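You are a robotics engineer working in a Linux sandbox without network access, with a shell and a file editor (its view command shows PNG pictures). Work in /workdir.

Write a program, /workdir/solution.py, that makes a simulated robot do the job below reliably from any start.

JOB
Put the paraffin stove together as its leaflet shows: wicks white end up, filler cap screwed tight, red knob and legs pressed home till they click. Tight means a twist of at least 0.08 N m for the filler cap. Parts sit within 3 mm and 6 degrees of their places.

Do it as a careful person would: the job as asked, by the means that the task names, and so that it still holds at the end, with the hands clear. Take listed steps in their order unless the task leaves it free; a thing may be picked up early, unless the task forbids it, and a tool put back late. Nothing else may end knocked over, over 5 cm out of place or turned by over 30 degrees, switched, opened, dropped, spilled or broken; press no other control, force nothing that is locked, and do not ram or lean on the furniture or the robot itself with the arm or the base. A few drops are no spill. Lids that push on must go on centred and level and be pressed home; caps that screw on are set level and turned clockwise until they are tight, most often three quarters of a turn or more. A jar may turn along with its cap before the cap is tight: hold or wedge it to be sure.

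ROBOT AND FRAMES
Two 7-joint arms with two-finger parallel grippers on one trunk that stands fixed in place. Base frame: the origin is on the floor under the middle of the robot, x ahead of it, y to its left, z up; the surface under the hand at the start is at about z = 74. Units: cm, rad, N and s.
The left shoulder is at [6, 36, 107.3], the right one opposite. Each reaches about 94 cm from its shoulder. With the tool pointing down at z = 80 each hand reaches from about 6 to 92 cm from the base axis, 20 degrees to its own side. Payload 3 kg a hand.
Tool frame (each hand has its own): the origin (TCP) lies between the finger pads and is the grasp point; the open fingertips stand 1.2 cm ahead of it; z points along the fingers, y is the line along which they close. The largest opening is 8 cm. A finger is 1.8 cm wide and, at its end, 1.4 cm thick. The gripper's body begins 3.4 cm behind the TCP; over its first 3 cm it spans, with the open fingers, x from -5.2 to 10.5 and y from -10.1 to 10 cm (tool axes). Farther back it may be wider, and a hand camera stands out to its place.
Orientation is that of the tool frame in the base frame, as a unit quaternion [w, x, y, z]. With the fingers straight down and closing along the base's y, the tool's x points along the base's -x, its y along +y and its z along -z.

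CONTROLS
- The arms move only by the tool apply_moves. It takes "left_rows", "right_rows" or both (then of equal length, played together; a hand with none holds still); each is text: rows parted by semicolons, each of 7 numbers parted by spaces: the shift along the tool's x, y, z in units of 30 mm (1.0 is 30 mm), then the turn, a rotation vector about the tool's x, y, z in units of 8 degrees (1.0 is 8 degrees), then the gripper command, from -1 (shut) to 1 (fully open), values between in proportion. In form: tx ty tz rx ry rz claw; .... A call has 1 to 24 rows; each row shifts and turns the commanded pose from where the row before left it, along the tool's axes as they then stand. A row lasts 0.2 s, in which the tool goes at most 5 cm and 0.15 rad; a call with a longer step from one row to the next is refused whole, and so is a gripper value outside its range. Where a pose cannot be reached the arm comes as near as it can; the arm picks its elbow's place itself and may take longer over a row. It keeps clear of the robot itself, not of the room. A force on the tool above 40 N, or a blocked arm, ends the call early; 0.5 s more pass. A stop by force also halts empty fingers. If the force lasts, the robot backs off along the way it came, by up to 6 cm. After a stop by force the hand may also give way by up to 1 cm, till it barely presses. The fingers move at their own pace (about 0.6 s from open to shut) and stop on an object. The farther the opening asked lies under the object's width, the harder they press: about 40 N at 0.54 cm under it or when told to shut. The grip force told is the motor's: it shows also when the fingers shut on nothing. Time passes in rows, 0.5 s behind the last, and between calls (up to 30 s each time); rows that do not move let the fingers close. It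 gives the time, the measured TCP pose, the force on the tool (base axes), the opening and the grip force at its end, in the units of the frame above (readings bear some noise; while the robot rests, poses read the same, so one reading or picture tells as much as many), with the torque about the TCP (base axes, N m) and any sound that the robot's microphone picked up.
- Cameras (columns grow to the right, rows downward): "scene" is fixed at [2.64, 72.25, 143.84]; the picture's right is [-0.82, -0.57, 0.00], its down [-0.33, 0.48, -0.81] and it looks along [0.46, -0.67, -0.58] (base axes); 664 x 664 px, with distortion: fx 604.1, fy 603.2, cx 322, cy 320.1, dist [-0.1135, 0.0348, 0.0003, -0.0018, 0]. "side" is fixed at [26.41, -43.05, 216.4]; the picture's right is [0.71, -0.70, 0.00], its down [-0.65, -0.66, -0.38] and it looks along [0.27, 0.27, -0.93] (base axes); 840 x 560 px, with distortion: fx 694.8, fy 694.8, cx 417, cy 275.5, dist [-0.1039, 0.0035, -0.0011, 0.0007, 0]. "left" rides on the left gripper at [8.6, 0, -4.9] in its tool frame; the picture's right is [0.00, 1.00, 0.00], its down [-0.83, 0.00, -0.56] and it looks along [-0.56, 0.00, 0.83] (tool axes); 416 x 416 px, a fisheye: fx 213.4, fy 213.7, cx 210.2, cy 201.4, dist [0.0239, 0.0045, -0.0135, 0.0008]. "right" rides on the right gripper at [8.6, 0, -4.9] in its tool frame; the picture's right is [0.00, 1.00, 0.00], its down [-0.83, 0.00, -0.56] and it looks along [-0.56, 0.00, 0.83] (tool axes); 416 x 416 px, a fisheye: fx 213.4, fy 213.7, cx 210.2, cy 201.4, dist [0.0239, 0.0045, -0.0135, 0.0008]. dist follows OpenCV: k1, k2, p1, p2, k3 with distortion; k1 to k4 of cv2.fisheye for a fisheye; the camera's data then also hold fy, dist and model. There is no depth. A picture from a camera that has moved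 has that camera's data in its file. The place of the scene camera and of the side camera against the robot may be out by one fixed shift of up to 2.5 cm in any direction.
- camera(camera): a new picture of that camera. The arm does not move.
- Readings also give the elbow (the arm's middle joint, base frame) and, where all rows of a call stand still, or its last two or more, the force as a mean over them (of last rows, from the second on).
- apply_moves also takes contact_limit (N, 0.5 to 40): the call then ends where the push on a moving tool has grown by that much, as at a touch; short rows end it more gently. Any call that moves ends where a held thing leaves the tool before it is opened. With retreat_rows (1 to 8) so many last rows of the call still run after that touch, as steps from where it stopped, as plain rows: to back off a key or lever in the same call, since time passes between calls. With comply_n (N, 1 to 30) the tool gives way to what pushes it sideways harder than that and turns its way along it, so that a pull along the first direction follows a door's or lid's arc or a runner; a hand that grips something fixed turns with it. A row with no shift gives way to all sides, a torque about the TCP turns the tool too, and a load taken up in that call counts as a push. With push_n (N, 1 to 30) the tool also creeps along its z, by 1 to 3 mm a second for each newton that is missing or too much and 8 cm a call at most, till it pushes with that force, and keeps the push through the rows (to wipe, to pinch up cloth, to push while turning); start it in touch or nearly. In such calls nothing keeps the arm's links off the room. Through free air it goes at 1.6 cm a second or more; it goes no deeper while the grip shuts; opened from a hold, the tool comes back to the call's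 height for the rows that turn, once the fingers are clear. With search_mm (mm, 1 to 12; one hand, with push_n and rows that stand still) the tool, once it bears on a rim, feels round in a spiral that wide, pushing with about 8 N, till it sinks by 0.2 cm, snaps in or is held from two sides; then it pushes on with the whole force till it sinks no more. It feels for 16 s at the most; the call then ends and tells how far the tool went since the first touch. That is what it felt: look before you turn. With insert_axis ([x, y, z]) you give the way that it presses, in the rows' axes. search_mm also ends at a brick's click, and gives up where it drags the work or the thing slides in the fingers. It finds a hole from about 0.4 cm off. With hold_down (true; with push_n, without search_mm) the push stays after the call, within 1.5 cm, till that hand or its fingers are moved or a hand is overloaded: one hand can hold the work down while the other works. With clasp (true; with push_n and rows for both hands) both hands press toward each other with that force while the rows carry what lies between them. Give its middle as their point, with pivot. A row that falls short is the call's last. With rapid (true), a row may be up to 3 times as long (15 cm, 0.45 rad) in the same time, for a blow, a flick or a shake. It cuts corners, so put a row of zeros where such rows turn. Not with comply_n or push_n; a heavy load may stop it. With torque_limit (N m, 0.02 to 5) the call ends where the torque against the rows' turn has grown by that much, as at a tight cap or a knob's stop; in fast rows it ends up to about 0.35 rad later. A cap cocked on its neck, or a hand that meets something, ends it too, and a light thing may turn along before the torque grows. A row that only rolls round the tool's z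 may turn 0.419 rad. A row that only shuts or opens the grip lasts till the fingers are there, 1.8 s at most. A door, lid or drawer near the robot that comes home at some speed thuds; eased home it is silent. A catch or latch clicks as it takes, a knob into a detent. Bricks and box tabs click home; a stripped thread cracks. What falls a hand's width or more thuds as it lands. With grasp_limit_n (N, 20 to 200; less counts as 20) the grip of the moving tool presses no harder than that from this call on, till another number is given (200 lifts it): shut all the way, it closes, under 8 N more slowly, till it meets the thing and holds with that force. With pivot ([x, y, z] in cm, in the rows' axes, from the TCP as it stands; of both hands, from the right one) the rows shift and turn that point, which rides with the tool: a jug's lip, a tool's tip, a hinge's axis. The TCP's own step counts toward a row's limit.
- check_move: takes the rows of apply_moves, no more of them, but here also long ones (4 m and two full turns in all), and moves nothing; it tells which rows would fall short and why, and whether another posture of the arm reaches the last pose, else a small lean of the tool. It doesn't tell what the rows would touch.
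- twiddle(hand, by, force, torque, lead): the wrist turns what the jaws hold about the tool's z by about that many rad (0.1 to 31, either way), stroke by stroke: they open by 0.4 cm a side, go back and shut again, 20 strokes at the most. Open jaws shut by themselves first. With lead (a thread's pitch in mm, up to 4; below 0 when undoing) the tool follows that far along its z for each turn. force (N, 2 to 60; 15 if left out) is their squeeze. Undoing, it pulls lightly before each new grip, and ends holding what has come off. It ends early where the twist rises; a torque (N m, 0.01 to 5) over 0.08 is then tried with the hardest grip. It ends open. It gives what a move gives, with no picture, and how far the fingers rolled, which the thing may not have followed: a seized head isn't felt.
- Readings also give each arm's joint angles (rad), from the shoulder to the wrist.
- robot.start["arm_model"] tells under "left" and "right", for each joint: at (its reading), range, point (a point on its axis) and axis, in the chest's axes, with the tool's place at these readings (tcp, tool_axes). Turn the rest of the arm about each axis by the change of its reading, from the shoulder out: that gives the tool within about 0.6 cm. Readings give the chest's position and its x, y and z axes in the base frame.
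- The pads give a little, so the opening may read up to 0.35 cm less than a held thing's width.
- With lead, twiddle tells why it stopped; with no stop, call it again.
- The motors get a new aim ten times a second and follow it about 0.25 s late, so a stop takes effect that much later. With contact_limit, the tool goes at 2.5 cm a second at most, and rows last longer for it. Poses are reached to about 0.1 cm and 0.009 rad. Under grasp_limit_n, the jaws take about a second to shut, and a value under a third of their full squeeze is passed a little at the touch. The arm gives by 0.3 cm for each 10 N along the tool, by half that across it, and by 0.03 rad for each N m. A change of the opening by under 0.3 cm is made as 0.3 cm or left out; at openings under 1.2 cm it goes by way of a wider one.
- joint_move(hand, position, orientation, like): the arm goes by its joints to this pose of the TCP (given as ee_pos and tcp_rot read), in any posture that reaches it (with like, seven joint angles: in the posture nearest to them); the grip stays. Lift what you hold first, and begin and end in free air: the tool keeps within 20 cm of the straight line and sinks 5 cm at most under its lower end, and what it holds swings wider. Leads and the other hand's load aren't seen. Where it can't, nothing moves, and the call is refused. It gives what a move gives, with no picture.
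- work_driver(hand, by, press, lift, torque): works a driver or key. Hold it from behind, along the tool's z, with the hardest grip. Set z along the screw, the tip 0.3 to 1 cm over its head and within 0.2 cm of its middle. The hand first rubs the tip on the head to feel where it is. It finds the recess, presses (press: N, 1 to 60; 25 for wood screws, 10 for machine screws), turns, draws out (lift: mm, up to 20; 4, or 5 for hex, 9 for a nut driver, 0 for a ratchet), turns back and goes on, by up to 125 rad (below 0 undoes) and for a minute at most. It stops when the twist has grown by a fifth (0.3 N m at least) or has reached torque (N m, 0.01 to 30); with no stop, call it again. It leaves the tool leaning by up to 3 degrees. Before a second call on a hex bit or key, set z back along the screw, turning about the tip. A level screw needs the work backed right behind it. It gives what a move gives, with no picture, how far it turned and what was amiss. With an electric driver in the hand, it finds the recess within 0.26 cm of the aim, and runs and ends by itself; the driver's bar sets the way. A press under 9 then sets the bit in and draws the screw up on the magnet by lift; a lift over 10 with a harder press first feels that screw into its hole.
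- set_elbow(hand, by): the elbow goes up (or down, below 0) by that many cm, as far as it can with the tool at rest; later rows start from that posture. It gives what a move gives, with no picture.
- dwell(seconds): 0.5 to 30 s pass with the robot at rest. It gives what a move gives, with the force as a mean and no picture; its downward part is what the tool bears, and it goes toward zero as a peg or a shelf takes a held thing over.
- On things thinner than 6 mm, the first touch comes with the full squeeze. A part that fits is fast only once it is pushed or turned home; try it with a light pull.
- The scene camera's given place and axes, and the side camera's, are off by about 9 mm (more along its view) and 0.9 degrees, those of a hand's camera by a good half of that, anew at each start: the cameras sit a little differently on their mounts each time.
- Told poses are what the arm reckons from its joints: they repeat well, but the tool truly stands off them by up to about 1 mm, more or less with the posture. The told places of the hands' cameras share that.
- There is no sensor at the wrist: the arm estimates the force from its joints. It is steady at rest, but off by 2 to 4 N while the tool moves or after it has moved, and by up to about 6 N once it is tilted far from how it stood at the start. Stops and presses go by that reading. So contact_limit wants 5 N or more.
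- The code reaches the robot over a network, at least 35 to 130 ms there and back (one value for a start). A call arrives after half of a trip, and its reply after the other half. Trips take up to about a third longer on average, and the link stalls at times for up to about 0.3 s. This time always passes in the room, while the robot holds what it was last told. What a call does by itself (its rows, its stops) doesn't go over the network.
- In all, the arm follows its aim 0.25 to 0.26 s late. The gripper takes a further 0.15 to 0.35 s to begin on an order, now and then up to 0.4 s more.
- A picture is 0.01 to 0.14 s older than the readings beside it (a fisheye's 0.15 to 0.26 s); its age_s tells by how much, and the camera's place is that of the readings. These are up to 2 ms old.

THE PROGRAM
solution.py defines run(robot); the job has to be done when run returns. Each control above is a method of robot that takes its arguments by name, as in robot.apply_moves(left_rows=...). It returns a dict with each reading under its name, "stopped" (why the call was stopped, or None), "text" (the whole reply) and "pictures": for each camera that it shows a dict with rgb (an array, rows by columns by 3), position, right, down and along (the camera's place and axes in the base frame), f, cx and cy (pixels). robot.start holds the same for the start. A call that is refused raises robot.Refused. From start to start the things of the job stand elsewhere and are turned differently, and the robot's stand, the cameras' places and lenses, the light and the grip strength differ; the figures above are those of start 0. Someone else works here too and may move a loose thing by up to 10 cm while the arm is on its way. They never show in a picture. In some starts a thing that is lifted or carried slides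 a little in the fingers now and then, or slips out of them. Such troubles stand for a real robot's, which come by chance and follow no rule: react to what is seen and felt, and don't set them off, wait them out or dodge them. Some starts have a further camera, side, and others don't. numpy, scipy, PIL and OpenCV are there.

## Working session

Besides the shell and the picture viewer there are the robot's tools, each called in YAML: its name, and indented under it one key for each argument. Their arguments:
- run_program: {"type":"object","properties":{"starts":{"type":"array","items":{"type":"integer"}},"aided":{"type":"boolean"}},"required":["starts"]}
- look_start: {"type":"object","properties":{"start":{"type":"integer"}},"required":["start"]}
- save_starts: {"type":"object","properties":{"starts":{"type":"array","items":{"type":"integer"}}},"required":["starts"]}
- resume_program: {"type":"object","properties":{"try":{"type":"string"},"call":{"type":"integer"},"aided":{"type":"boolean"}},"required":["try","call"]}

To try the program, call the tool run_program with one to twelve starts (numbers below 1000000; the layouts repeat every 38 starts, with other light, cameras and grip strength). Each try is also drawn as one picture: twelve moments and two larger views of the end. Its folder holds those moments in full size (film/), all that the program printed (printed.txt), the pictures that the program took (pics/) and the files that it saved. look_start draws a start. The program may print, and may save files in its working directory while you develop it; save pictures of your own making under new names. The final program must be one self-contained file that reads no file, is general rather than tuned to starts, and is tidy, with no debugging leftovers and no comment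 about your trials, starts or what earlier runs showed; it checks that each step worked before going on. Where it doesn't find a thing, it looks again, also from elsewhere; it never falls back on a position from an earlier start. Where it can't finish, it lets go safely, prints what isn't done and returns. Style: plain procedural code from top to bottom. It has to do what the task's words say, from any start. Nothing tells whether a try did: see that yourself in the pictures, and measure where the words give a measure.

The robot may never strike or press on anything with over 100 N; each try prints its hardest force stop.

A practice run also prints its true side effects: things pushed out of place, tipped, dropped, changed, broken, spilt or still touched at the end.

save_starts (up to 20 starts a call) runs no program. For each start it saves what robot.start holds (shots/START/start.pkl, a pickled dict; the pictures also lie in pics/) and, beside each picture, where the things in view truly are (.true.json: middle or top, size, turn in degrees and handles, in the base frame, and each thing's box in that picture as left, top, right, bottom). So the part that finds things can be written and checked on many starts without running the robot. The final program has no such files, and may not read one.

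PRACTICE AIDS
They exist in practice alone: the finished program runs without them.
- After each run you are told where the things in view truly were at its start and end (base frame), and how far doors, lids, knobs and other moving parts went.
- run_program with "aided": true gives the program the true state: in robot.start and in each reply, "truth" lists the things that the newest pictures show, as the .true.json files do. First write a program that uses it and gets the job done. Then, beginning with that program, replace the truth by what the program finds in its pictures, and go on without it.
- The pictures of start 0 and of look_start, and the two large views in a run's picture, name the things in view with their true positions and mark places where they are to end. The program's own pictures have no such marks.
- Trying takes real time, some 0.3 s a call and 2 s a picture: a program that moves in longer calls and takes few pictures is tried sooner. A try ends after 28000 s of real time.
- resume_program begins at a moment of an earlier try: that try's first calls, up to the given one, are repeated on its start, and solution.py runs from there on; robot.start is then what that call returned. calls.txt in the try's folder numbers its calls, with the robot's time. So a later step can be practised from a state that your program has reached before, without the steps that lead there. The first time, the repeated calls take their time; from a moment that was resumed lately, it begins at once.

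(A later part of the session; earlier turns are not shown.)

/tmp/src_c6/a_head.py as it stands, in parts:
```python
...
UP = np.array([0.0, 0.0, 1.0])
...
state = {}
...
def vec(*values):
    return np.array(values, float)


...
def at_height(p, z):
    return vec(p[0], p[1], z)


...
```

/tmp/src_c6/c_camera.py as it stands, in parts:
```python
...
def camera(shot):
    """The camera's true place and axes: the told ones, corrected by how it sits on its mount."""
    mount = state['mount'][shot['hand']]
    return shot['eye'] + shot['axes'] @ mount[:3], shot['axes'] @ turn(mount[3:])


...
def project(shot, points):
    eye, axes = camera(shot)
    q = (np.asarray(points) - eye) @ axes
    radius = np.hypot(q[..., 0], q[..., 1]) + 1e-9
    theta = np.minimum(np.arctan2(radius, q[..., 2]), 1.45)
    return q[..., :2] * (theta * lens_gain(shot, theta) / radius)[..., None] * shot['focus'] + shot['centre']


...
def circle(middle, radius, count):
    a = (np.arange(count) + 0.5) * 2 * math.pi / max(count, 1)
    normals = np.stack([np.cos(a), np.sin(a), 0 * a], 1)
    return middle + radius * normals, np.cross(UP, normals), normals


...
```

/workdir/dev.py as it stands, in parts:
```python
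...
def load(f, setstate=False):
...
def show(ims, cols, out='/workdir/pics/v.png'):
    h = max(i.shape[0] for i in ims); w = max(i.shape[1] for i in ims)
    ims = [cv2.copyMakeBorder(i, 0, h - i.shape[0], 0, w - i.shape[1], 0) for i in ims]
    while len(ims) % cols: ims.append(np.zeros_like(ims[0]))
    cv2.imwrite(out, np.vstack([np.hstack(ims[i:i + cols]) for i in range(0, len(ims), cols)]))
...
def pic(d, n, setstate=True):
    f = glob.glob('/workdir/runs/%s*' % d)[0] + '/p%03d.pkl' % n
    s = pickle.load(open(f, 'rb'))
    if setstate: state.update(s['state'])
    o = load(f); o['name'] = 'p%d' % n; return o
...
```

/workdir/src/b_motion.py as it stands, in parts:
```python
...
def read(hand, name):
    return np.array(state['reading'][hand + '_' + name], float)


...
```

```bash
cd /workdir && awk '$1>=300 && $1<=460' runs/035_start13/joints.txt | cut -c1-200
```

```text
302 right apply_moves 0.475 0.361 0.365 2.372 -0.297 0.450 -0.305 38.350 2.580 82.230 -0.001 -0.641 0.768 -0.001 20.990 -24.990 134.110 
308 right twiddle 0.674 0.340 0.182 2.381 -0.136 0.428 0.627 38.350 2.550 82.200 0.000 -0.170 0.985 0.002 19.300 -23.510 134.370 
311 right apply_moves 0.469 0.361 0.368 2.372 -0.304 0.449 -0.305 38.330 2.570 82.210 0.000 -0.643 0.766 -0.001 21.010 -25.000 134.100 
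326 right twiddle 0.513 0.356 0.328 2.372 -0.260 0.447 -0.080 38.320 2.600 82.210 -0.002 -0.539 0.842 0.000 20.680 -24.680 134.210 
328 right apply_moves 0.469 0.229 0.389 2.384 -0.162 0.553 -0.150 38.320 2.590 87.170 -0.002 -0.539 0.842 0.000 17.590 -26.610 136.290 
332 right apply_moves 0.328 0.173 0.555 2.379 -0.159 0.623 -1.431 37.580 3.300 90.030 0.001 0.939 -0.344 0.000 16.310 -27.920 137.200 
333 right apply_moves 0.339 0.209 0.541 2.384 -0.197 0.586 -1.403 37.510 3.210 88.480 0.001 0.939 -0.344 0.000 17.290 -27.500 136.700 
338 right apply_moves -0.576 -0.723 -0.059 2.351 -0.035 1.511 -0.621 32.070 -56.180 121.750 0.002 -0.001 1.000 0.002 -6.600 -28.410 136.390 
345 left apply_moves -1.031 -1.110 1.138 3.030 1.089 1.162 -3.211 32.020 40.930 91.870 0.001 0.911 0.412 -0.001 -1.300 9.210 124.500 
349 left apply_moves -1.185 -1.302 1.272 2.967 1.232 1.354 -1.604 33.460 41.180 91.840 0.000 0.290 0.957 0.002 2.110 5.400 118.000 
353 left apply_moves -1.829 -1.072 0.663 2.290 0.585 1.784 -1.335 32.020 56.070 122.000 -0.001 0.000 1.000 -0.003 17.190 13.510 128.200 
357 left joint_move 0.461 -1.044 -0.646 2.300 -0.555 1.749 -0.012 32.010 56.020 122.010 0.001 0.000 1.000 -0.001 -13.300 51.090 128.920 
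360 left apply_moves 0.400 -0.771 -0.867 3.033 -0.789 0.843 1.400 33.020 42.670 91.830 0.001 -0.528 0.849 -0.001 -8.300 48.910 133.700 
364 left apply_moves 0.613 -1.133 -0.682 2.283 -0.635 1.836 0.094 32.150 55.860 121.960 -0.004 0.001 1.000 0.002 -12.210 55.220 126.470 
368 right apply_moves -0.576 -0.723 -0.059 2.351 -0.035 1.511 -0.621 32.060 -56.180 121.750 0.002 -0.002 1.000 0.002 -6.600 -28.410 136.390 
376 right apply_moves 1.068 0.787 0.288 1.370 -0.792 0.857 1.412 32.850 37.400 92.970 0.230 -0.156 0.960 0.041 17.400 -10.390 124.000 
378 right apply_moves 1.143 0.962 0.267 1.100 -0.794 0.932 1.363 32.710 41.690 91.630 0.244 -0.164 0.955 0.041 16.710 -7.400 118.910 
383 right apply_moves 1.178 1.152 0.204 1.028 -0.833 0.815 1.435 32.580 41.660 80.510 0.244 -0.164 0.955 0.041 16.810 -5.700 112.810 
384 right apply_moves 1.178 1.152 0.204 1.028 -0.833 0.815 1.435 32.570 41.660 80.520 0.244 -0.164 0.955 0.041 16.810 -5.700 112.810 
386 right apply_moves 1.185 1.210 0.195 0.979 -0.831 0.798 1.438 32.590 41.830 78.210 0.241 -0.163 0.956 0.044 16.710 -5.380 110.890 
388 right apply_moves 1.199 1.213 0.182 0.976 -0.840 0.801 1.452 32.530 41.870 78.120 0.251 -0.163 0.953 0.040 16.420 -5.220 110.800 
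389 right apply_moves 1.196 1.199 0.182 0.990 -0.838 0.801 1.450 32.540 41.810 78.620 0.250 -0.164 0.953 0.042 16.500 -5.310 111.210 
391 right apply_moves 1.199 1.223 0.185 0.953 -0.827 0.820 1.435 32.580 41.890 78.100 0.247 -0.163 0.955 0.036 16.410 -5.190 110.390 
392 right apply_moves 1.199 1.216 0.180 0.970 -0.833 0.806 1.443 32.610 41.800 78.090 0.249 -0.163 0.954 0.039 16.400 -5.210 110.720 
395 right apply_moves 1.175 1.126 0.197 1.059 -0.815 0.794 1.433 32.640 41.570 81.230 0.239 -0.163 0.956 0.048 16.900 -5.900 113.600 
396 right apply_moves 1.185 1.107 0.194 1.051 -0.813 0.829 1.422 32.630 41.760 82.790 0.248 -0.164 0.954 0.041 16.500 -5.890 114.180 short
400 right apply_moves 0.372 -0.155 0.454 2.424 0.323 1.089 0.628 32.030 -2.240 98.890 -0.150 -0.001 0.989 0.001 6.990 -31.710 139.700 
403 right apply_moves 0.113 -0.457 0.105 2.717 0.110 1.171 0.143 35.890 -28.310 98.770 -0.148 0.000 0.989 -0.001 -0.600 -35.900 139.330 
406 right apply_moves 0.141 -0.218 -0.003 2.522 -0.290 1.037 -0.789 46.360 -34.230 98.800 -0.130 -0.516 0.843 -0.079 7.200 -35.900 139.910 
410 right apply_moves 0.258 0.180 0.136 2.019 0.096 1.218 0.344 53.920 -14.290 98.880 -0.147 -0.003 0.989 0.001 18.980 -31.400 136.900 
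414 right apply_moves 0.356 -0.147 0.230 2.466 0.433 0.892 1.199 41.450 -7.560 98.790 -0.135 0.431 0.890 0.065 8.500 -33.100 139.710 
418 right apply_moves 0.101 -0.860 -0.483 2.325 -0.365 1.618 -0.243 31.920 -55.970 122.040 -0.003 0.001 1.000 -0.001 -12.700 -41.800 133.380 
420 right joint_move -0.593 -0.728 -0.042 2.347 -0.030 1.518 -0.623 32.010 -55.950 121.990 0.000 -0.001 1.000 -0.002 -6.490 -28.010 136.380 
423 left apply_moves 0.897 -0.775 -0.714 2.815 -0.374 1.286 0.576 31.930 29.680 98.820 -0.150 0.000 0.989 0.001 -0.800 53.220 134.200 
426 left apply_moves 0.675 -0.714 -1.126 2.543 -0.710 1.386 0.058 35.960 55.730 98.670 -0.149 -0.001 0.989 -0.001 -3.390 53.100 133.510 
430 left apply_moves 1.051 -0.721 -1.398 2.337 -1.063 1.302 -0.866 46.360 61.630 98.790 -0.128 0.516 0.843 0.078 3.190 57.190 132.000 
433 left apply_moves 0.414 -1.016 -0.628 2.304 -0.534 1.730 -0.052 31.930 56.110 122.030 0.000 0.004 1.000 0.001 -13.400 49.790 129.610 
436 left apply_moves 0.918 0.157 -1.052 2.149 0.105 1.218 -0.197 54.090 41.680 98.760 -0.150 -0.002 0.989 -0.003 17.200 33.210 137.890 
440 left apply_moves 0.719 -0.510 -0.792 2.660 -0.138 1.045 1.012 41.410 34.980 98.820 -0.133 -0.432 0.890 -0.065 2.100 47.300 137.710 
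454 left apply_moves 0.728 -1.100 -1.140 2.981 -1.033 1.176 -1.358 33.140 40.260 92.750 0.006 0.817 0.577 -0.017 -8.900 59.290 124.710 
455 left apply_moves 0.675 -1.101 -1.134 3.012 -1.065 1.162 -1.627 32.420 40.770 92.190 0.003 0.884 0.467 -0.007 -10.100 58.490 124.690 short
456 left apply_moves 0.675 -1.101 -1.134 3.012 -1.065 1.162 -1.627 32.420 40.760 92.190 0.003 0.884 0.468 -0.007 -10.100 58.490 124.690 short
458 left apply_moves 0.667 -1.208 -0.967 2.967 -0.908 1.312 -1.653 32.360 40.690 97.120 0.003 0.884 0.468 -0.006 -11.710 58.600 122.890 
```

```bash
cd /workdir && python3 -c "
import pickle,glob
s=pickle.load(open(sorted(glob.glob('shots/*/start.pkl'))[0],'rb'))
import pprint
pprint.pprint(s['arm_model'],width=200)
"; awk '$1>=540 && $1<=560 || $1>=650 && $1<=667' runs/035_start13/joints.txt | cut -c1-200; cat runs/035_start13/printed.txt | tail -20
```

```text
{'left': {'at': [0.05463, -0.30875, 0.09826, 2.31727, 0.03281, 1.13202, 0.13474],
          'axis': [[0.0, 0.0, -1.0], [0.0547, 0.9985, 0.0], [0.3034, -0.0166, -0.9527], [0.1478, 0.9886, 0.0298], [-0.8971, 0.1213, 0.4249], [0.134, 0.991, 0.0001], [0.0002, -0.0001, 1.0]],
          'point': [[6.0, 36.0, 0.0], [6.0, 36.0, 0.0], [-3.59, 36.52, 30.11], [4.18, 35.29, 32.6], [42.06, 29.89, 23.75], [42.06, 29.89, 23.75], [50.78, 28.71, 13.04]],
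          'range': [[-2.86234, 2.86234], [-1.72788, 1.72788], [-2.86234, 2.86234], [0.10472, 3.03687], [-2.86234, 2.86234], [-0.57596, 3.12414], [-3.64774, 2.07694]],
          'slides': [False, False, False, False, False, False, False],
          'tcp': [50.78, 28.71, 3.04],
          'tool_axes': [[-1.0, -0.0002, 0.0002], [-0.0002, 1.0, 0.0001], [-0.0002, 0.0001, -1.0]]},
 'right': {'at': [0.33057, -0.04311, 0.07557, 2.20557, 0.00611, 0.9807, 0.40457],
           'axis': [[0.0, 0.0, 1.0], [-0.3245, 0.9459, 0.0], [-0.0407, -0.014, 0.9991], [-0.395, 0.9187, -0.0033], [0.7631, 0.3262, -0.5579], [-0.3919, 0.92, 0.0018], [-0.0023, 0.0009, -1.0]],
           'point': [[6.0, -36.0, 0.0], [6.0, -36.0, 0.0], [4.71, -36.44, 31.57], [12.28, -33.18, 31.93], [45.81, -18.82, 17.35], [45.81, -18.82, 17.35], [53.88, -15.36, 6.63]],
           'range': [[-2.86234, 2.86234], [-1.72788, 1.72788], [-2.86234, 2.86234], [0.10472, 3.03687], [-2.86234, 2.86234], [-0.57596, 3.12414], [-3.64774, 2.07694]],
           'slides': [False, False, False, False, False, False, False],
           'tcp': [53.86, -15.35, -3.37],
           'tool_axes': [[-1.0, 0.0019, 0.0023], [0.0019, 1.0, 0.0009], [-0.0023, 0.0009, -1.0]]}}
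541 right apply_moves 0.981 0.803 0.405 1.382 -0.897 0.862 1.414 32.770 37.460 92.810 0.232 -0.179 0.955 0.046 18.880 -10.910 123.790 
543 right apply_moves 1.066 0.969 0.384 1.121 -0.897 0.927 1.353 32.720 41.740 91.610 0.242 -0.188 0.951 0.049 18.000 -7.900 118.910 
548 right apply_moves 1.114 1.152 0.302 1.052 -0.948 0.812 1.433 32.610 41.580 80.520 0.245 -0.188 0.950 0.047 17.890 -6.110 112.990 
550 right apply_moves 1.112 1.157 0.307 1.045 -0.942 0.812 1.426 32.540 41.730 80.530 0.241 -0.188 0.951 0.049 18.020 -6.080 112.780 
552 right apply_moves 1.126 1.210 0.293 1.004 -0.944 0.796 1.431 32.500 41.790 78.200 0.242 -0.188 0.951 0.049 17.800 -5.800 111.090 
553 right apply_moves 1.133 1.211 0.284 1.000 -0.948 0.801 1.433 32.420 41.790 78.130 0.246 -0.189 0.949 0.045 17.600 -5.690 111.000 
554 right apply_moves 1.129 1.197 0.286 1.012 -0.946 0.799 1.433 32.520 41.750 78.620 0.246 -0.190 0.949 0.047 17.700 -5.820 111.420 
556 right apply_moves 1.136 1.218 0.283 0.986 -0.941 0.810 1.429 32.490 41.830 78.110 0.246 -0.188 0.950 0.044 17.490 -5.610 110.800 
558 right apply_moves 1.140 1.218 0.279 0.986 -0.941 0.808 1.429 32.480 41.840 78.100 0.247 -0.188 0.949 0.044 17.480 -5.580 110.710 
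560 right apply_moves 1.108 1.133 0.297 1.072 -0.922 0.796 1.417 32.750 41.570 81.200 0.239 -0.188 0.951 0.053 18.100 -6.320 113.620 
650 right apply_moves 0.984 0.991 0.522 1.126 -1.019 0.956 1.360 32.690 41.810 91.920 0.242 -0.202 0.947 0.054 19.390 -8.410 118.600 
655 right apply_moves 1.038 1.173 0.433 1.054 -1.068 0.841 1.428 32.610 41.650 80.600 0.240 -0.203 0.948 0.051 19.300 -6.600 112.620 
657 right apply_moves 1.037 1.173 0.433 1.058 -1.070 0.834 1.422 32.630 41.650 80.460 0.240 -0.207 0.947 0.052 19.390 -6.700 112.590 
659 right apply_moves 1.056 1.218 0.408 1.026 -1.086 0.812 1.443 32.520 41.710 78.310 0.246 -0.207 0.945 0.053 18.990 -6.300 111.120 
660 right apply_moves 1.061 1.225 0.408 1.009 -1.072 0.827 1.442 32.530 41.750 78.280 0.243 -0.200 0.948 0.050 18.890 -6.210 110.910 
661 right apply_moves 1.056 1.213 0.410 1.023 -1.070 0.824 1.442 32.570 41.710 78.760 0.242 -0.201 0.948 0.051 19.000 -6.290 111.300 
663 right apply_moves 1.068 1.227 0.400 1.004 -1.075 0.827 1.438 32.510 41.790 78.190 0.248 -0.205 0.946 0.048 18.700 -6.110 110.800 
665 right apply_moves 1.066 1.229 0.401 1.002 -1.070 0.824 1.431 32.500 41.810 78.190 0.246 -0.205 0.946 0.049 18.810 -6.110 110.690 
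667 right apply_moves 1.031 1.150 0.421 1.084 -1.044 0.808 1.417 32.750 41.570 81.090 0.235 -0.206 0.948 0.060 19.490 -6.890 113.290 
Trying again: the right hand did not get to its place
Trying again: the left hand did not get to its place
Trying again: the right hand did not get to its place
Trying again: the right hand did not get to its place
Passing over: the right hand did not get to its place
Trying again: the left hand did not get to its place
Stopped: too many tries have failed
Not done: red knob, wick, inner sleeve, outer sleeve, heat shield, leg, pan support
```

View /workdir/runs/035_start13/film.png

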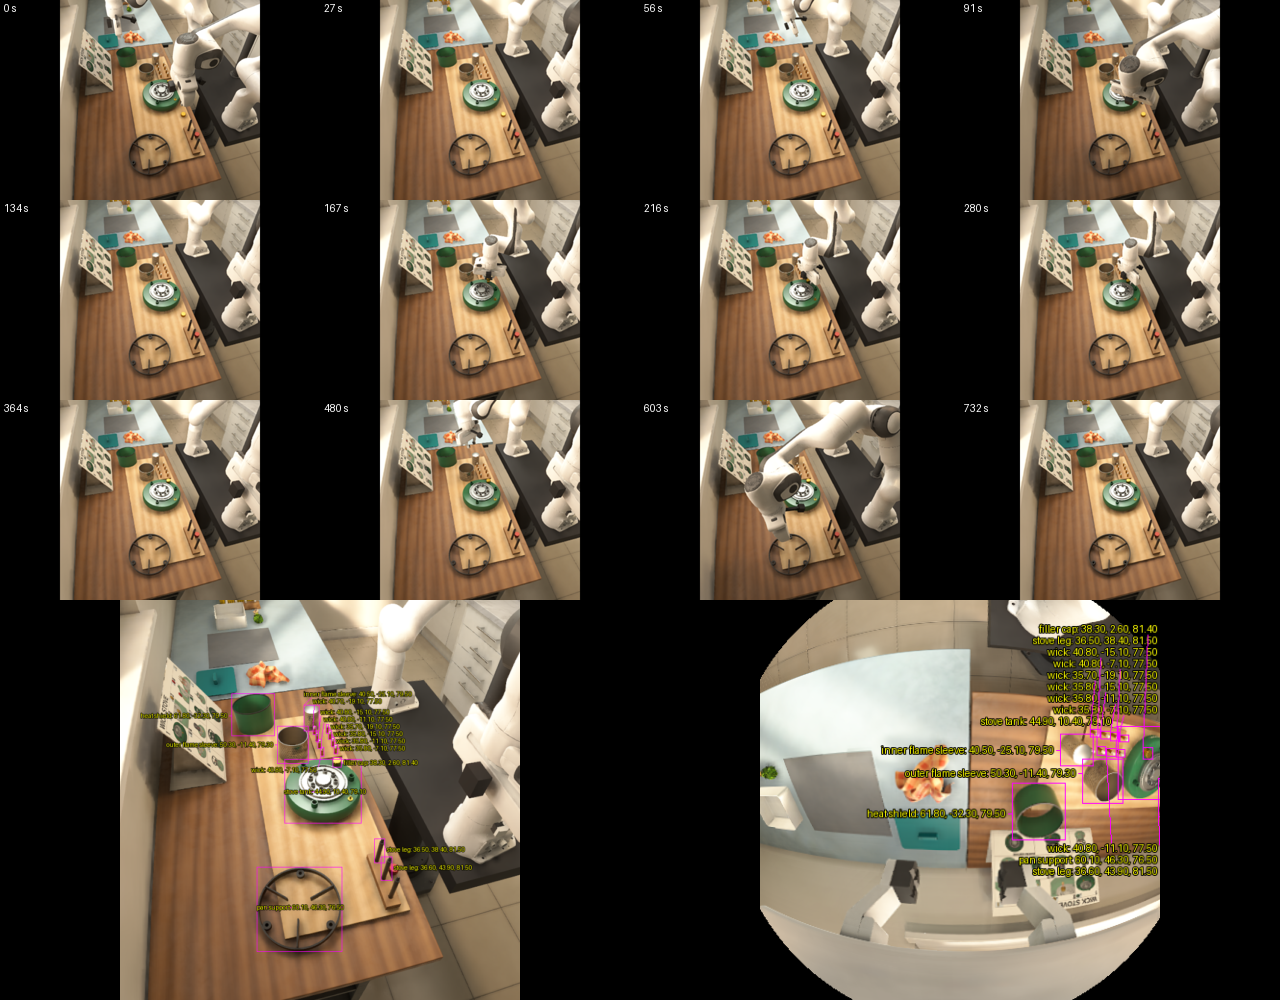

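```bash
cd /workdir && grep -nE " 39[0-3]\.| 38[5-9]\." runs/035_start13/calls.txt | cut -c1-150; cat rs.sh; cat build.sh; cp solution.py /tmp/solution_c7.py
cat > solution.py <<'E'
import numpy as np
from PIL import Image
def run(robot):
    print(robot.start['text'][:900])
    for c in ('scene','side','left','right'):
        try:
            r=robot.camera(camera=c)
            Image.fromarray(np.array(r['pictures'][c]['rgb']).astype(np.uint8)).save('x_%s.png'%c)
        except Exception as e: print(c,e)
E
```

```text
146:146 386.3 s apply_moves
147:147 387.6 s apply_moves
148:148 388.8 s apply_moves
149:149 390.8 s apply_moves
150:150 392.5 s apply_moves
#!/bin/bash
# rs.sh run_dir n : prepares a resume from checkpoint n, prints the call number
t=$(grep -E "checkpoint $2\$" /workdir/runs/$1/log.txt | tail -1 | awk '{print $1}'); echo "$1 $2" > /workdir/resume.txt
awk -v t=$t '$2<t+0.55{n=$1; l=$0} END{print l}' /workdir/runs/$1/calls.txt
#!/bin/bash
# build.sh [extra files in src]  -> solution.py
cd /workdir; cat src/[a-z]_*.py > solution.py; for f in "$@"; do cat src/$f.py >> solution.py; done; python3 -m py_compile solution.py
```

resume_program:
  try: "035_start13"
  call: 150

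```text
start 13: the program ran to its end; ended at 393 s after 4 calls; force stops 0; side effects: st board is still touched; picture: runs/036_start13/film.png
truly, at the start (base frame, cm): stove tank middle [44.9, 10.4, 79.1], turned -90.0 degrees; wick middle [35.8, -7.1, 77.5], turned -90.0 degrees; wick middle [35.8, -11.1, 77.5], turned -90.0 degrees; wick middle [35.8, -15.1, 77.5], turned -90.0 degrees; wick middle [35.7, -19.1, 77.5], turned -90.0 degrees; wick middle [40.8, -7.1, 77.5], turned -90.0 degrees; wick middle [40.8, -11.1, 77.5], turned -90.0 degrees; wick middle [40.8, -15.1, 77.5], turned -90.0 degrees; heat shield middle [61.8, -32.3, 79.5], turned -48.0 degrees; wick middle [40.7, -19.1, 77.5], turned -90.0 degrees; inner flame sleeve middle [40.5, -25.1, 79.5], turned 162.0 degrees; outer flame sleeve middle [50.3, -11.5, 79.3], turned 23.0 degrees; pan support middle [60.1, 46.3, 76.5], turned 106.0 degrees; stove leg middle [36.6, 43.9, 81.5], turned -90.0 degrees; stove leg middle [36.5, 38.4, 81.5], turned -90.0 degrees; filler cap middle [35.6, 27.0, 76.1], turned -120.0 degrees
truly, at the end (base frame, cm): stove tank middle [44.9, 10.4, 79.1], turned -90.0 degrees; wick middle [35.8, -7.1, 77.5], turned -90.0 degrees; wick middle [35.8, -11.1, 77.5], turned -90.0 degrees; wick middle [35.8, -15.1, 77.5], turned -90.0 degrees; wick middle [35.7, -19.1, 77.5], turned -90.0 degrees; wick middle [40.8, -7.1, 77.5], turned -90.0 degrees; wick middle [40.8, -11.1, 77.5], turned -90.0 degrees; wick middle [40.8, -15.1, 77.5], turned -90.0 degrees; heat shield middle [61.8, -32.3, 79.5], turned -48.0 degrees; wick middle [40.7, -19.1, 77.5], turned -90.0 degrees; inner flame sleeve middle [40.5, -25.1, 79.5], turned 162.0 degrees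; outer flame sleeve middle [50.3, -11.5, 79.3], turned 23.0 degrees; pan support middle [60.1, 46.3, 76.5], turned 106.0 degrees; stove leg middle [36.6, 43.9, 81.5], turned -90.0 degrees; stove leg middle [36.5, 38.4, 81.5], turned -90.0 degrees; filler cap middle [38.3, 2.6, 81.4], turned -135.0 degrees
time_s: 392.5
left_ee_pos: [32.14, 55.85, 122.07]
left_tcp_rot: [-0.003, 0.001, 1.0, 0.002]
left_ft_force: [0.5, -0.1, -2.2]
left_mean force: [0.49, -0.04, -1.99]
left_torque: [-0.05, 0.09, 0.17]
left_opening: 7.99
left_grip_force: 0.1
left_joint angles: [0.613, -1.131, -0.682, 2.279, -0.635, 1.836, 0.093]
left_elbow: [-12.2, 55.09, 126.49]
right_ee_pos: [32.59, 41.8, 78.11]
right_tcp_rot: [0.249, -0.163, 0.954, 0.039]
right_ft_force: [2.1, -5.4, 24.7]
right_mean force: [2.18, -5.85, 24.93]
right_torque: [-0.92, -0.31, -0.15]
right_opening: 4.4
right_grip_force: 2.7
right_joint angles: [1.199, 1.216, 0.18, 0.97, -0.833, 0.806, 1.443]
right_elbow: [16.39, -5.21, 110.69]
right joints allow a turn about the tool's z of: [0.698, -5.061]
chest position: [-0.05, -0.05, 107.3]
chest axes: [[1.0, 0.0, 0.0004], [0.0, 1.0, 0.0005], [-0.0004, -0.0005, 1.0]]
```

```bash
cd /workdir && ls runs/036_start13; python3 -c "
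from PIL import Image
a=Image.open('runs/036_start13/x_scene.png').crop((380,250,664,560)).resize((852,930),Image.LANCZOS)
b=Image.open('runs/036_start13/x_right.png').resize((832,832),Image.LANCZOS)
c=Image.new('RGB',(1684,930)); c.paste(a,(0,0)); c.paste(b,(852,0)); c.save('pics/v.png')"
```

```text
calls.txt
film
film.png
pics
printed.txt
solution.py
x_left.png
x_right.png
x_scene.png
x_side.png
```

View /workdir/pics/v.png

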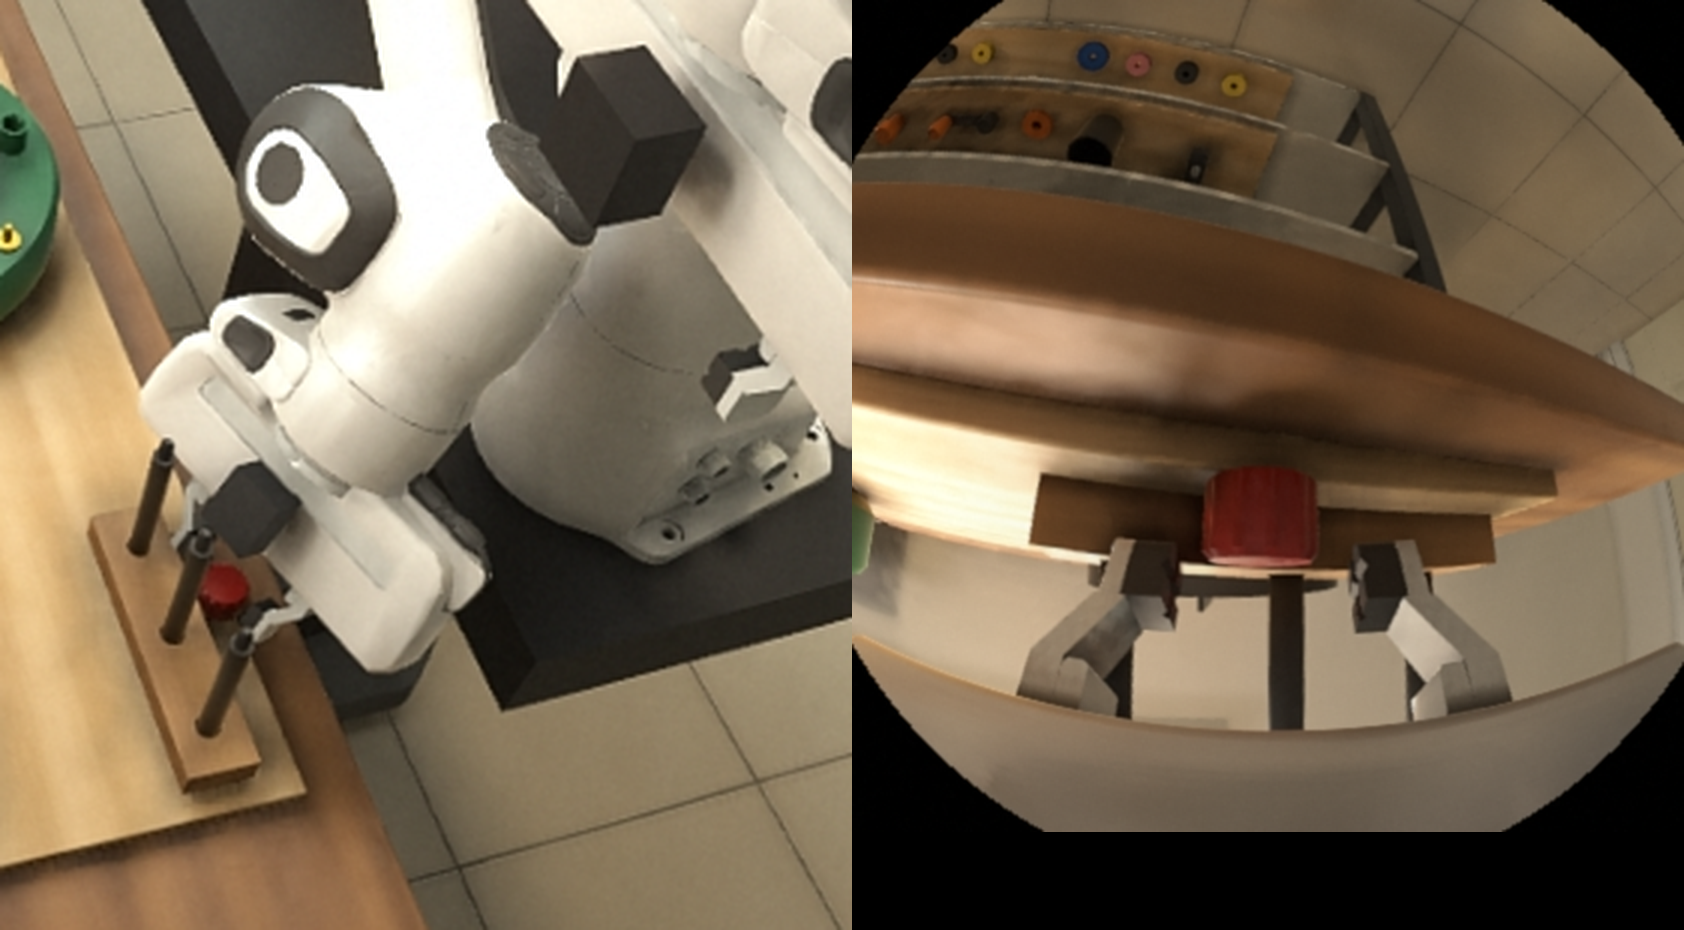

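```bash
cd /workdir && cp /tmp/solution_c7.py solution.py && cat dev.py | head -80; cat src/c_camera.py | head -120
```

```text
import pickle, glob, json, sys, time
for _f in sorted(glob.glob('/workdir/src/[a-z]_*.py')): exec(compile(open(_f).read(), _f, 'exec'))
np.set_printoptions(precision=3, suppress=True, linewidth=160)
state.update(done=set(), mount={h: np.zeros(6) for h in SIDE}, balance={h: np.ones(3, np.float32) for h in SIDE})
def load(f, setstate=False):
    s = pickle.load(open(f, 'rb'))
    h = s['hand']; q = Rotation.from_matrix(s['tool'][1]).as_quat()
    state['reading'] = {h + '_tcp_rot': [q[3], *q[:3]], h + '_ee_pos': s['tool'][0], h + '_opening': s['gap']}
    pic = dict(rgb=s['raw'], position=s['eye'], right=s['axes'][:, 0], down=s['axes'][:, 1], along=s['axes'][:, 2], f=s['focus'][0], fy=s['focus'][1], cx=s['centre'][0], cy=s['centre'][1], dist=s['lens'])
    if setstate:
        state['mount'] = dict(s['mount']); state['done'] = set(s['done'])
        if s['tank'] is not None: state['tank'] = s['tank']
    o = make_shot(h, pic); o['raw'] = s['raw']; o['truth'] = s.get('truth'); o['name'] = f.split('/')[-1][:-4]; o['extra'] = s.get('extra'); return o
def truth(s):
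    T = {}
    for f in sorted(glob.glob(f'/workdir/shots/{s % 38}/pics/*.true.json')):
        for t in json.load(open(f))['things']: T[(t['name'], tuple(t['centre']))] = t
    return list(T.values())
def draw(shot, items=(), sc=2, at=None, half=60):
    im = cv2.resize(np.ascontiguousarray(shot['raw'][:, :, ::-1]), None, fx=sc, fy=sc, interpolation=cv2.INTER_CUBIC)
    for outline, (p, R) in items:
        for c in outline((camera(shot)[0] - p) @ R):
            for u in project(shot, p + c[2] @ R.T): cv2.circle(im, tuple((((u + 0.5) * sc - 0.5) * 16).astype(int)), 12, (255, 0, 255), -1, cv2.LINE_AA, 4)
    if at is not None:
        u = project(shot, at) * sc; im = cv2.getRectSubPix(im, (int(2 * half * sc), int(2 * half * sc)), (float(u[0]), float(u[1])))
    cv2.putText(im, shot['name'], (4, 14), 0, 0.45, (0, 255, 255), 1)
    return im
def show(ims, cols, out='/workdir/pics/v.png'):
    h = max(i.shape[0] for i in ims); w = max(i.shape[1] for i in ims)
    ims = [cv2.copyMakeBorder(i, 0, h - i.shape[0], 0, w - i.shape[1], 0) for i in ims]
    while len(ims) % cols: ims.append(np.zeros_like(ims[0]))
    cv2.imwrite(out, np.vstack([np.hstack(ims[i:i + cols]) for i in range(0, len(ims), cols)]))
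def dataset(s, run='008', fresh=False):
    """per-hand calibration; returns cal+survey shots"""
    import os
    d = f'/workdir/runs/{run}_start{s}'; cache = f'/tmp/cal_{run}_{s}.pkl'
    state['mount'] = {h: np.zeros(6) for h in SIDE}; state['done'] = set(); state['tanks'] = {}
    state['balance'] = {h: np.ones(3, np.float32) for h in SIDE}
    if os.path.exists(cache) and not fresh: state.update(pickle.load(open(cache, 'rb')))
    else:
        for h in SIDE:
            cal = [load(f'{d}/cal_{h}{k}.pkl') for k in range(5)]
            c, sc = tank_middle(cal[:1]); yaw = tank_yaw(cal[:1], c)
            state['tank'], q = fit(cal, tank_outline, (at_height(c, BOARD), turn(UP * yaw)), [2, 2, 0.02, 0.001, 0.001, 0.1], (16, 12, 8, 6, 4, 3, 2, 2, 2), mount=True)
            state['tanks'][h] = state['tank']; state['q_' + h] = (round(sc, 2), round(q, 2))
            state['balance'][h] = white_balance(cal, state['tank'][0])
        pickle.dump({k: state[k] for k in ('mount', 'tanks', 'tank', 'balance')}, open(cache, 'wb'))
    return [load(f'{d}/cal_{h}0.pkl') for h in SIDE] + [load(f'{d}/sv_{h}{k}.pkl') for h in SIDE for k in range(3)]
STARTS = (0, 4, 5, 8, 13, 14, 16, 18, 20, 23, 28)
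TN = {'filler cap': 'filler cap', 'wick': 'wick', 'leg': 'stove leg', 'inner sleeve': 'inner flame sleeve', 'outer sleeve': 'outer flame sleeve', 'heat shield': 'heat shield', 'pan support': 'pan support', 'red knob': 'xx'}
FN = {'filler cap': 'cap', 'wick': 'wicks', 'leg': 'legs', 'inner sleeve': 'inner', 'outer sleeve': 'outer', 'heat shield': 'shield', 'pan support': 'pan', 'red knob': 'knob'}
def trues(s, name): return [t for t in truth(s) if t['name'] == TN[name]]
def scene(s):
    import os
    shots = dataset(s); c = f'/tmp/board_{s}.pkl'
    if not os.path.exists(c):
        state['board'], q = find_board(shots); pickle.dump((state['board'], find_leaflet(shots)[1:]), open(c, 'wb'))
    state['board'], state['leaflet'] = pickle.load(open(c, 'rb'))
    return shots
def note(*a): print(*a)
def spy(*a): pass
def cp(d, n=0):
    import os
    d = glob.glob('/workdir/runs/%s*' % d)[0]
    state.update(pickle.load(open('%s/cp_%02d.pkl' % (d, n), 'rb'))); return d
def pic(d, n, setstate=True):
    f = glob.glob('/workdir/runs/%s*' % d)[0] + '/p%03d.pkl' % n
    s = pickle.load(open(f, 'rb'))
    if setstate: state.update(s['state'])
    o = load(f); o['name'] = 'p%d' % n; return o
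def fake_robot():
    global in_reach, use
    use = lambda hand: None
    state.setdefault('tried', [])
    in_reach = lambda hand, poses: all(stretch(hand, p) < 71.6 for p in poses)
def tell_plan(item, source, plan):
    c, hand, grip, pk, pt = plan
    note('PLAN', item, hand, 'cost %.2f' % c, 'src', source[0].round(1), 'tilt %.2f' % tilt_of(source), 'grip', grip[0].round(1), 'lean %.2f' % angle(-UP, grip[1][:, 2]),
         'yaws %.2f %.2f' % (yaw_and_lean(hand, pk)[0], yaw_and_lean(hand, pt)[0]), 'stretch %.1f %.1f' % (stretch(hand, pk), stretch(hand, pt)))
# ---------------------------------------------------------------- seeing

def make_shot(hand, picture):
    rgb = cv2.GaussianBlur(np.asarray(picture['rgb'], np.float32), (0, 0), 0.6) * state['balance'][hand]
    shot = {'hand': hand, 'rgb': rgb, 'tool': tool(hand), 'gap': float(read(hand, 'opening')),
            'eye': np.array(picture['position'], float),
            'axes': np.array([picture['right'], picture['down'], picture['along']], float).T,
            'focus': vec(picture['f'], picture['fy']), 'centre': vec(picture['cx'], picture['cy']),
            'lens': np.array(picture['dist'], float), 'layers': {}}
    shot['clear'] = clear_view(shot)
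    return shot


def look(hand):
    return make_shot(hand, state['robot'].camera(camera=hand)['pictures'][hand])


def tint(shot, name):
    """How much of a colour each pixel has, whatever its brightness."""
    return (shot['rgb'] @ TINTS[name] / (shot['rgb'].sum(2) + 30.0)).astype(np.float32)


def camera(shot):
    """The camera's true place and axes: the told ones, corrected by how it sits on its mount."""
    mount = state['mount'][shot['hand']]
    return shot['eye'] + shot['axes'] @ mount[:3], shot['axes'] @ turn(mount[3:])


def lens_gain(shot, theta):
    k, t = shot['lens'], theta * theta
    return 1 + t * (k[0] + t * (k[1] + t * (k[2] + t * k[3])))


def project(shot, points):
    eye, axes = camera(shot)
    q = (np.asarray(points) - eye) @ axes
    radius = np.hypot(q[..., 0], q[..., 1]) + 1e-9
    theta = np.minimum(np.arctan2(radius, q[..., 2]), 1.45)
    return q[..., :2] * (theta * lens_gain(shot, theta) / radius)[..., None] * shot['focus'] + shot['centre']


def sight(shot, pixels):
    """The directions in which the pixels look."""
    q = (np.asarray(pixels, float) - shot['centre']) / shot['focus']
    radius = np.linalg.norm(q, axis=-1) + 1e-9
    theta = radius
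    for _ in range(6):
        theta = radius / lens_gain(shot, np.minimum(theta, 1.45))
    rays = np.concatenate([q * (np.sin(theta) / radius)[..., None], np.cos(theta)[..., None]], -1)
    return rays @ camera(shot)[1].T


def on_level(shot, pixels, z):
    eye, rays = camera(shot)[0], sight(shot, pixels)
    return eye + rays * ((z - eye[2]) / np.minimum(rays[..., 2], -0.05))[..., None]


def corners(xs, ys, zs):
    return np.array([[x, y, z] for x in xs for y in ys for z in zs], float)


def clear_view(shot):
    """The part of a picture that neither the lens's rim nor the hand itself covers."""
    height, width = shot['rgb'].shape[:2]
    mask = np.zeros((height, width), np.uint8)
    cv2.circle(mask, tuple(int(v) for v in shot['centre']), int(1.09 * shot['focus'][0]), 1, -1)
    mask[:3], mask[:, :3], mask[:, -3:] = 0, 0, 0
    p, R = shot['tool']
    half = shot['gap'] / 2
    edge = project(shot, p + np.array([[3.0, y, -3.3] for y in np.linspace(-12, 12, 13)]) @ R.T)
    cv2.fillPoly(mask, [np.vstack([edge, [[width * 2, height], [-width, height]]]).astype(np.int32)], 0)
    for side in (-1, 1):
        tip = corners((-1, 1), (side * (half - 0.05), side * (half + 1.55)), (1.3, -1.0))
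        root = corners((-1.1, 1.1), (side * (half + 0.4), side * (half + 3.0)), (-2.0, -3.6))
        for piece in (tip, np.vstack([tip[1::2], root])):
            cv2.fillConvexPoly(mask, cv2.convexHull(project(shot, p + piece @ R.T).astype(np.int32)), 0)
    return mask.astype(np.float32)


def sample(image, pixels):
    if image.ndim == 3:
        return np.stack([sample(image[..., k], pixels) for k in range(3)], -1)
    return map_coordinates(image, [pixels[..., 1], pixels[..., 0]], order=1, mode='constant')


def ramp(values, low, high):
    return np.clip((values - low) / (high - low), 0.0, 1.0).astype(np.float32)


def layer(shot, name):
    """How well each pixel matches a kind of surface, from 0 to 1."""
    if name not in shot['layers']:
        red, green, brass = (tint(shot, colour) for colour in ('red', 'green', 'brass'))
        light = np.log(shot['rgb'].sum(2) + 20.0)
        if name == 'dark':
            hollow = cv2.morphologyEx(light, cv2.MORPH_BLACKHAT, np.ones((25, 25), np.uint8))
            match = ramp(hollow, 0.25, 0.7) * ramp(green, 0.15, 0.05) * ramp(brass, 0.15, 0.0)
        elif name == 'rim':
            blue = np.log(shot['rgb'][..., 2] + 15.0)
            match = ramp(cv2.morphologyEx(blue, cv2.MORPH_TOPHAT, np.ones((7, 7), np.uint8)), 0.08, 0.3)
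        else:
            match = {'red': ramp(red, 0.45, 0.9), 'green': ramp(green, 0.0, 0.2), 'pale': ramp(brass, -0.1, -0.25),
                     'brass': ramp(brass, 0.22, 0.45) * ramp(green, 0.12, 0.02) * ramp(red, 0.1, -0.1),
                     'wood': ramp(brass, -0.2, -0.1) * ramp(green, 0.02, -0.05),
                     'light': ramp(light, 5.0, 6.7)}[name]
        shot['layers'][name] = match
    return shot['layers'][name]


# ---------------------------------------------------------------- searching the table
# A mark is (kind of surface, height above the board, weight, shape); a shape is a ring's radii or a box's bounds.

def grid(middle, reach):
    """Ground points round a middle, as rows along x and columns along y."""
    xs, ys = (middle[k] + np.arange(-reach[k], reach[k] + CELL / 2, CELL) for k in (0, 1))
    return np.stack([*np.meshgrid(xs, ys, indexing='ij'), np.zeros((len(xs), len(ys)))], -1)


def from_above(shots, name, points):
    """A kind of surface laid over points of one height and summed over the shots, and the sum of their weights."""
```

```bash
cd /workdir && cat > /tmp/rk.py <<'E'
exec(open('/workdir/dev.py').read())
ims=[]
for n in (34,35,36,37):
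    s=pic('035_start13',n)
    sc=3
    im=cv2.resize(np.ascontiguousarray(s['raw'][:,:,::-1]),None,fx=sc,fy=sc,interpolation=cv2.INTER_CUBIC)
    B=state['board'][1]
    legs=sorted(state['loose']['leg'],key=lambda p:p[0][1]); mid=at_height(legs[1][0],0)
    for z,col in ((76.4,(255,0,255)),(75.2,(0,255,0))):
      c=[mid+B@vec(a*1.7,b*8.5,z) for a,b in ((1,1),(1,-1),(-1,-1),(-1,1),(1,1))]
      for a,b in zip(c,c[1:]):
        for u in project(s,np.linspace(a,b,12)): cv2.circle(im,tuple((((u+.5)*sc-.5)).astype(int)),1,col,-1)
    u=project(s,mid+UP*76)*sc
    ims.append(cv2.getRectSubPix(im,(800,600),(float(u[0]),float(u[1]))))
    print(camera(s)[0])
print(state['racks'],state['board'])
show(ims,2)
E
python3 /tmp/rk.py
```

```text
[37.694 48.113 97.897]
[25.669 45.82  97.908]
[29.402 34.333 97.86 ]
[22.736 38.399 80.687]
[('wick', array([ 35.77 , -15.077,  75.2  ])), ('wick', array([ 35.798, -11.065,  75.2  ])), ('wick', array([ 35.745, -19.07 ,  75.2  ])), ('wick', array([35.816, -7.075, 75.2  ])), ('wick', array([ 40.755, -15.108,  75.2  ])), ('wick', array([ 40.749, -19.101,  75.2  ])), ('wick', array([ 40.791, -11.107,  75.2  ])), ('wick', array([40.826, -7.138, 75.2  ])), ('leg', array([36.57 , 38.422, 75.2  ])), ('leg', array([36.618, 49.435, 75.2  ])), ('leg', array([36.596, 43.92 , 75.2  ]))] (array([48.431, 10.354, 75.2  ]), array([[ 1.   ,  0.006,  0.   ],
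       [-0.006,  1.   ,  0.   ],
       [ 0.   ,  0.   ,  1.   ]]))
```

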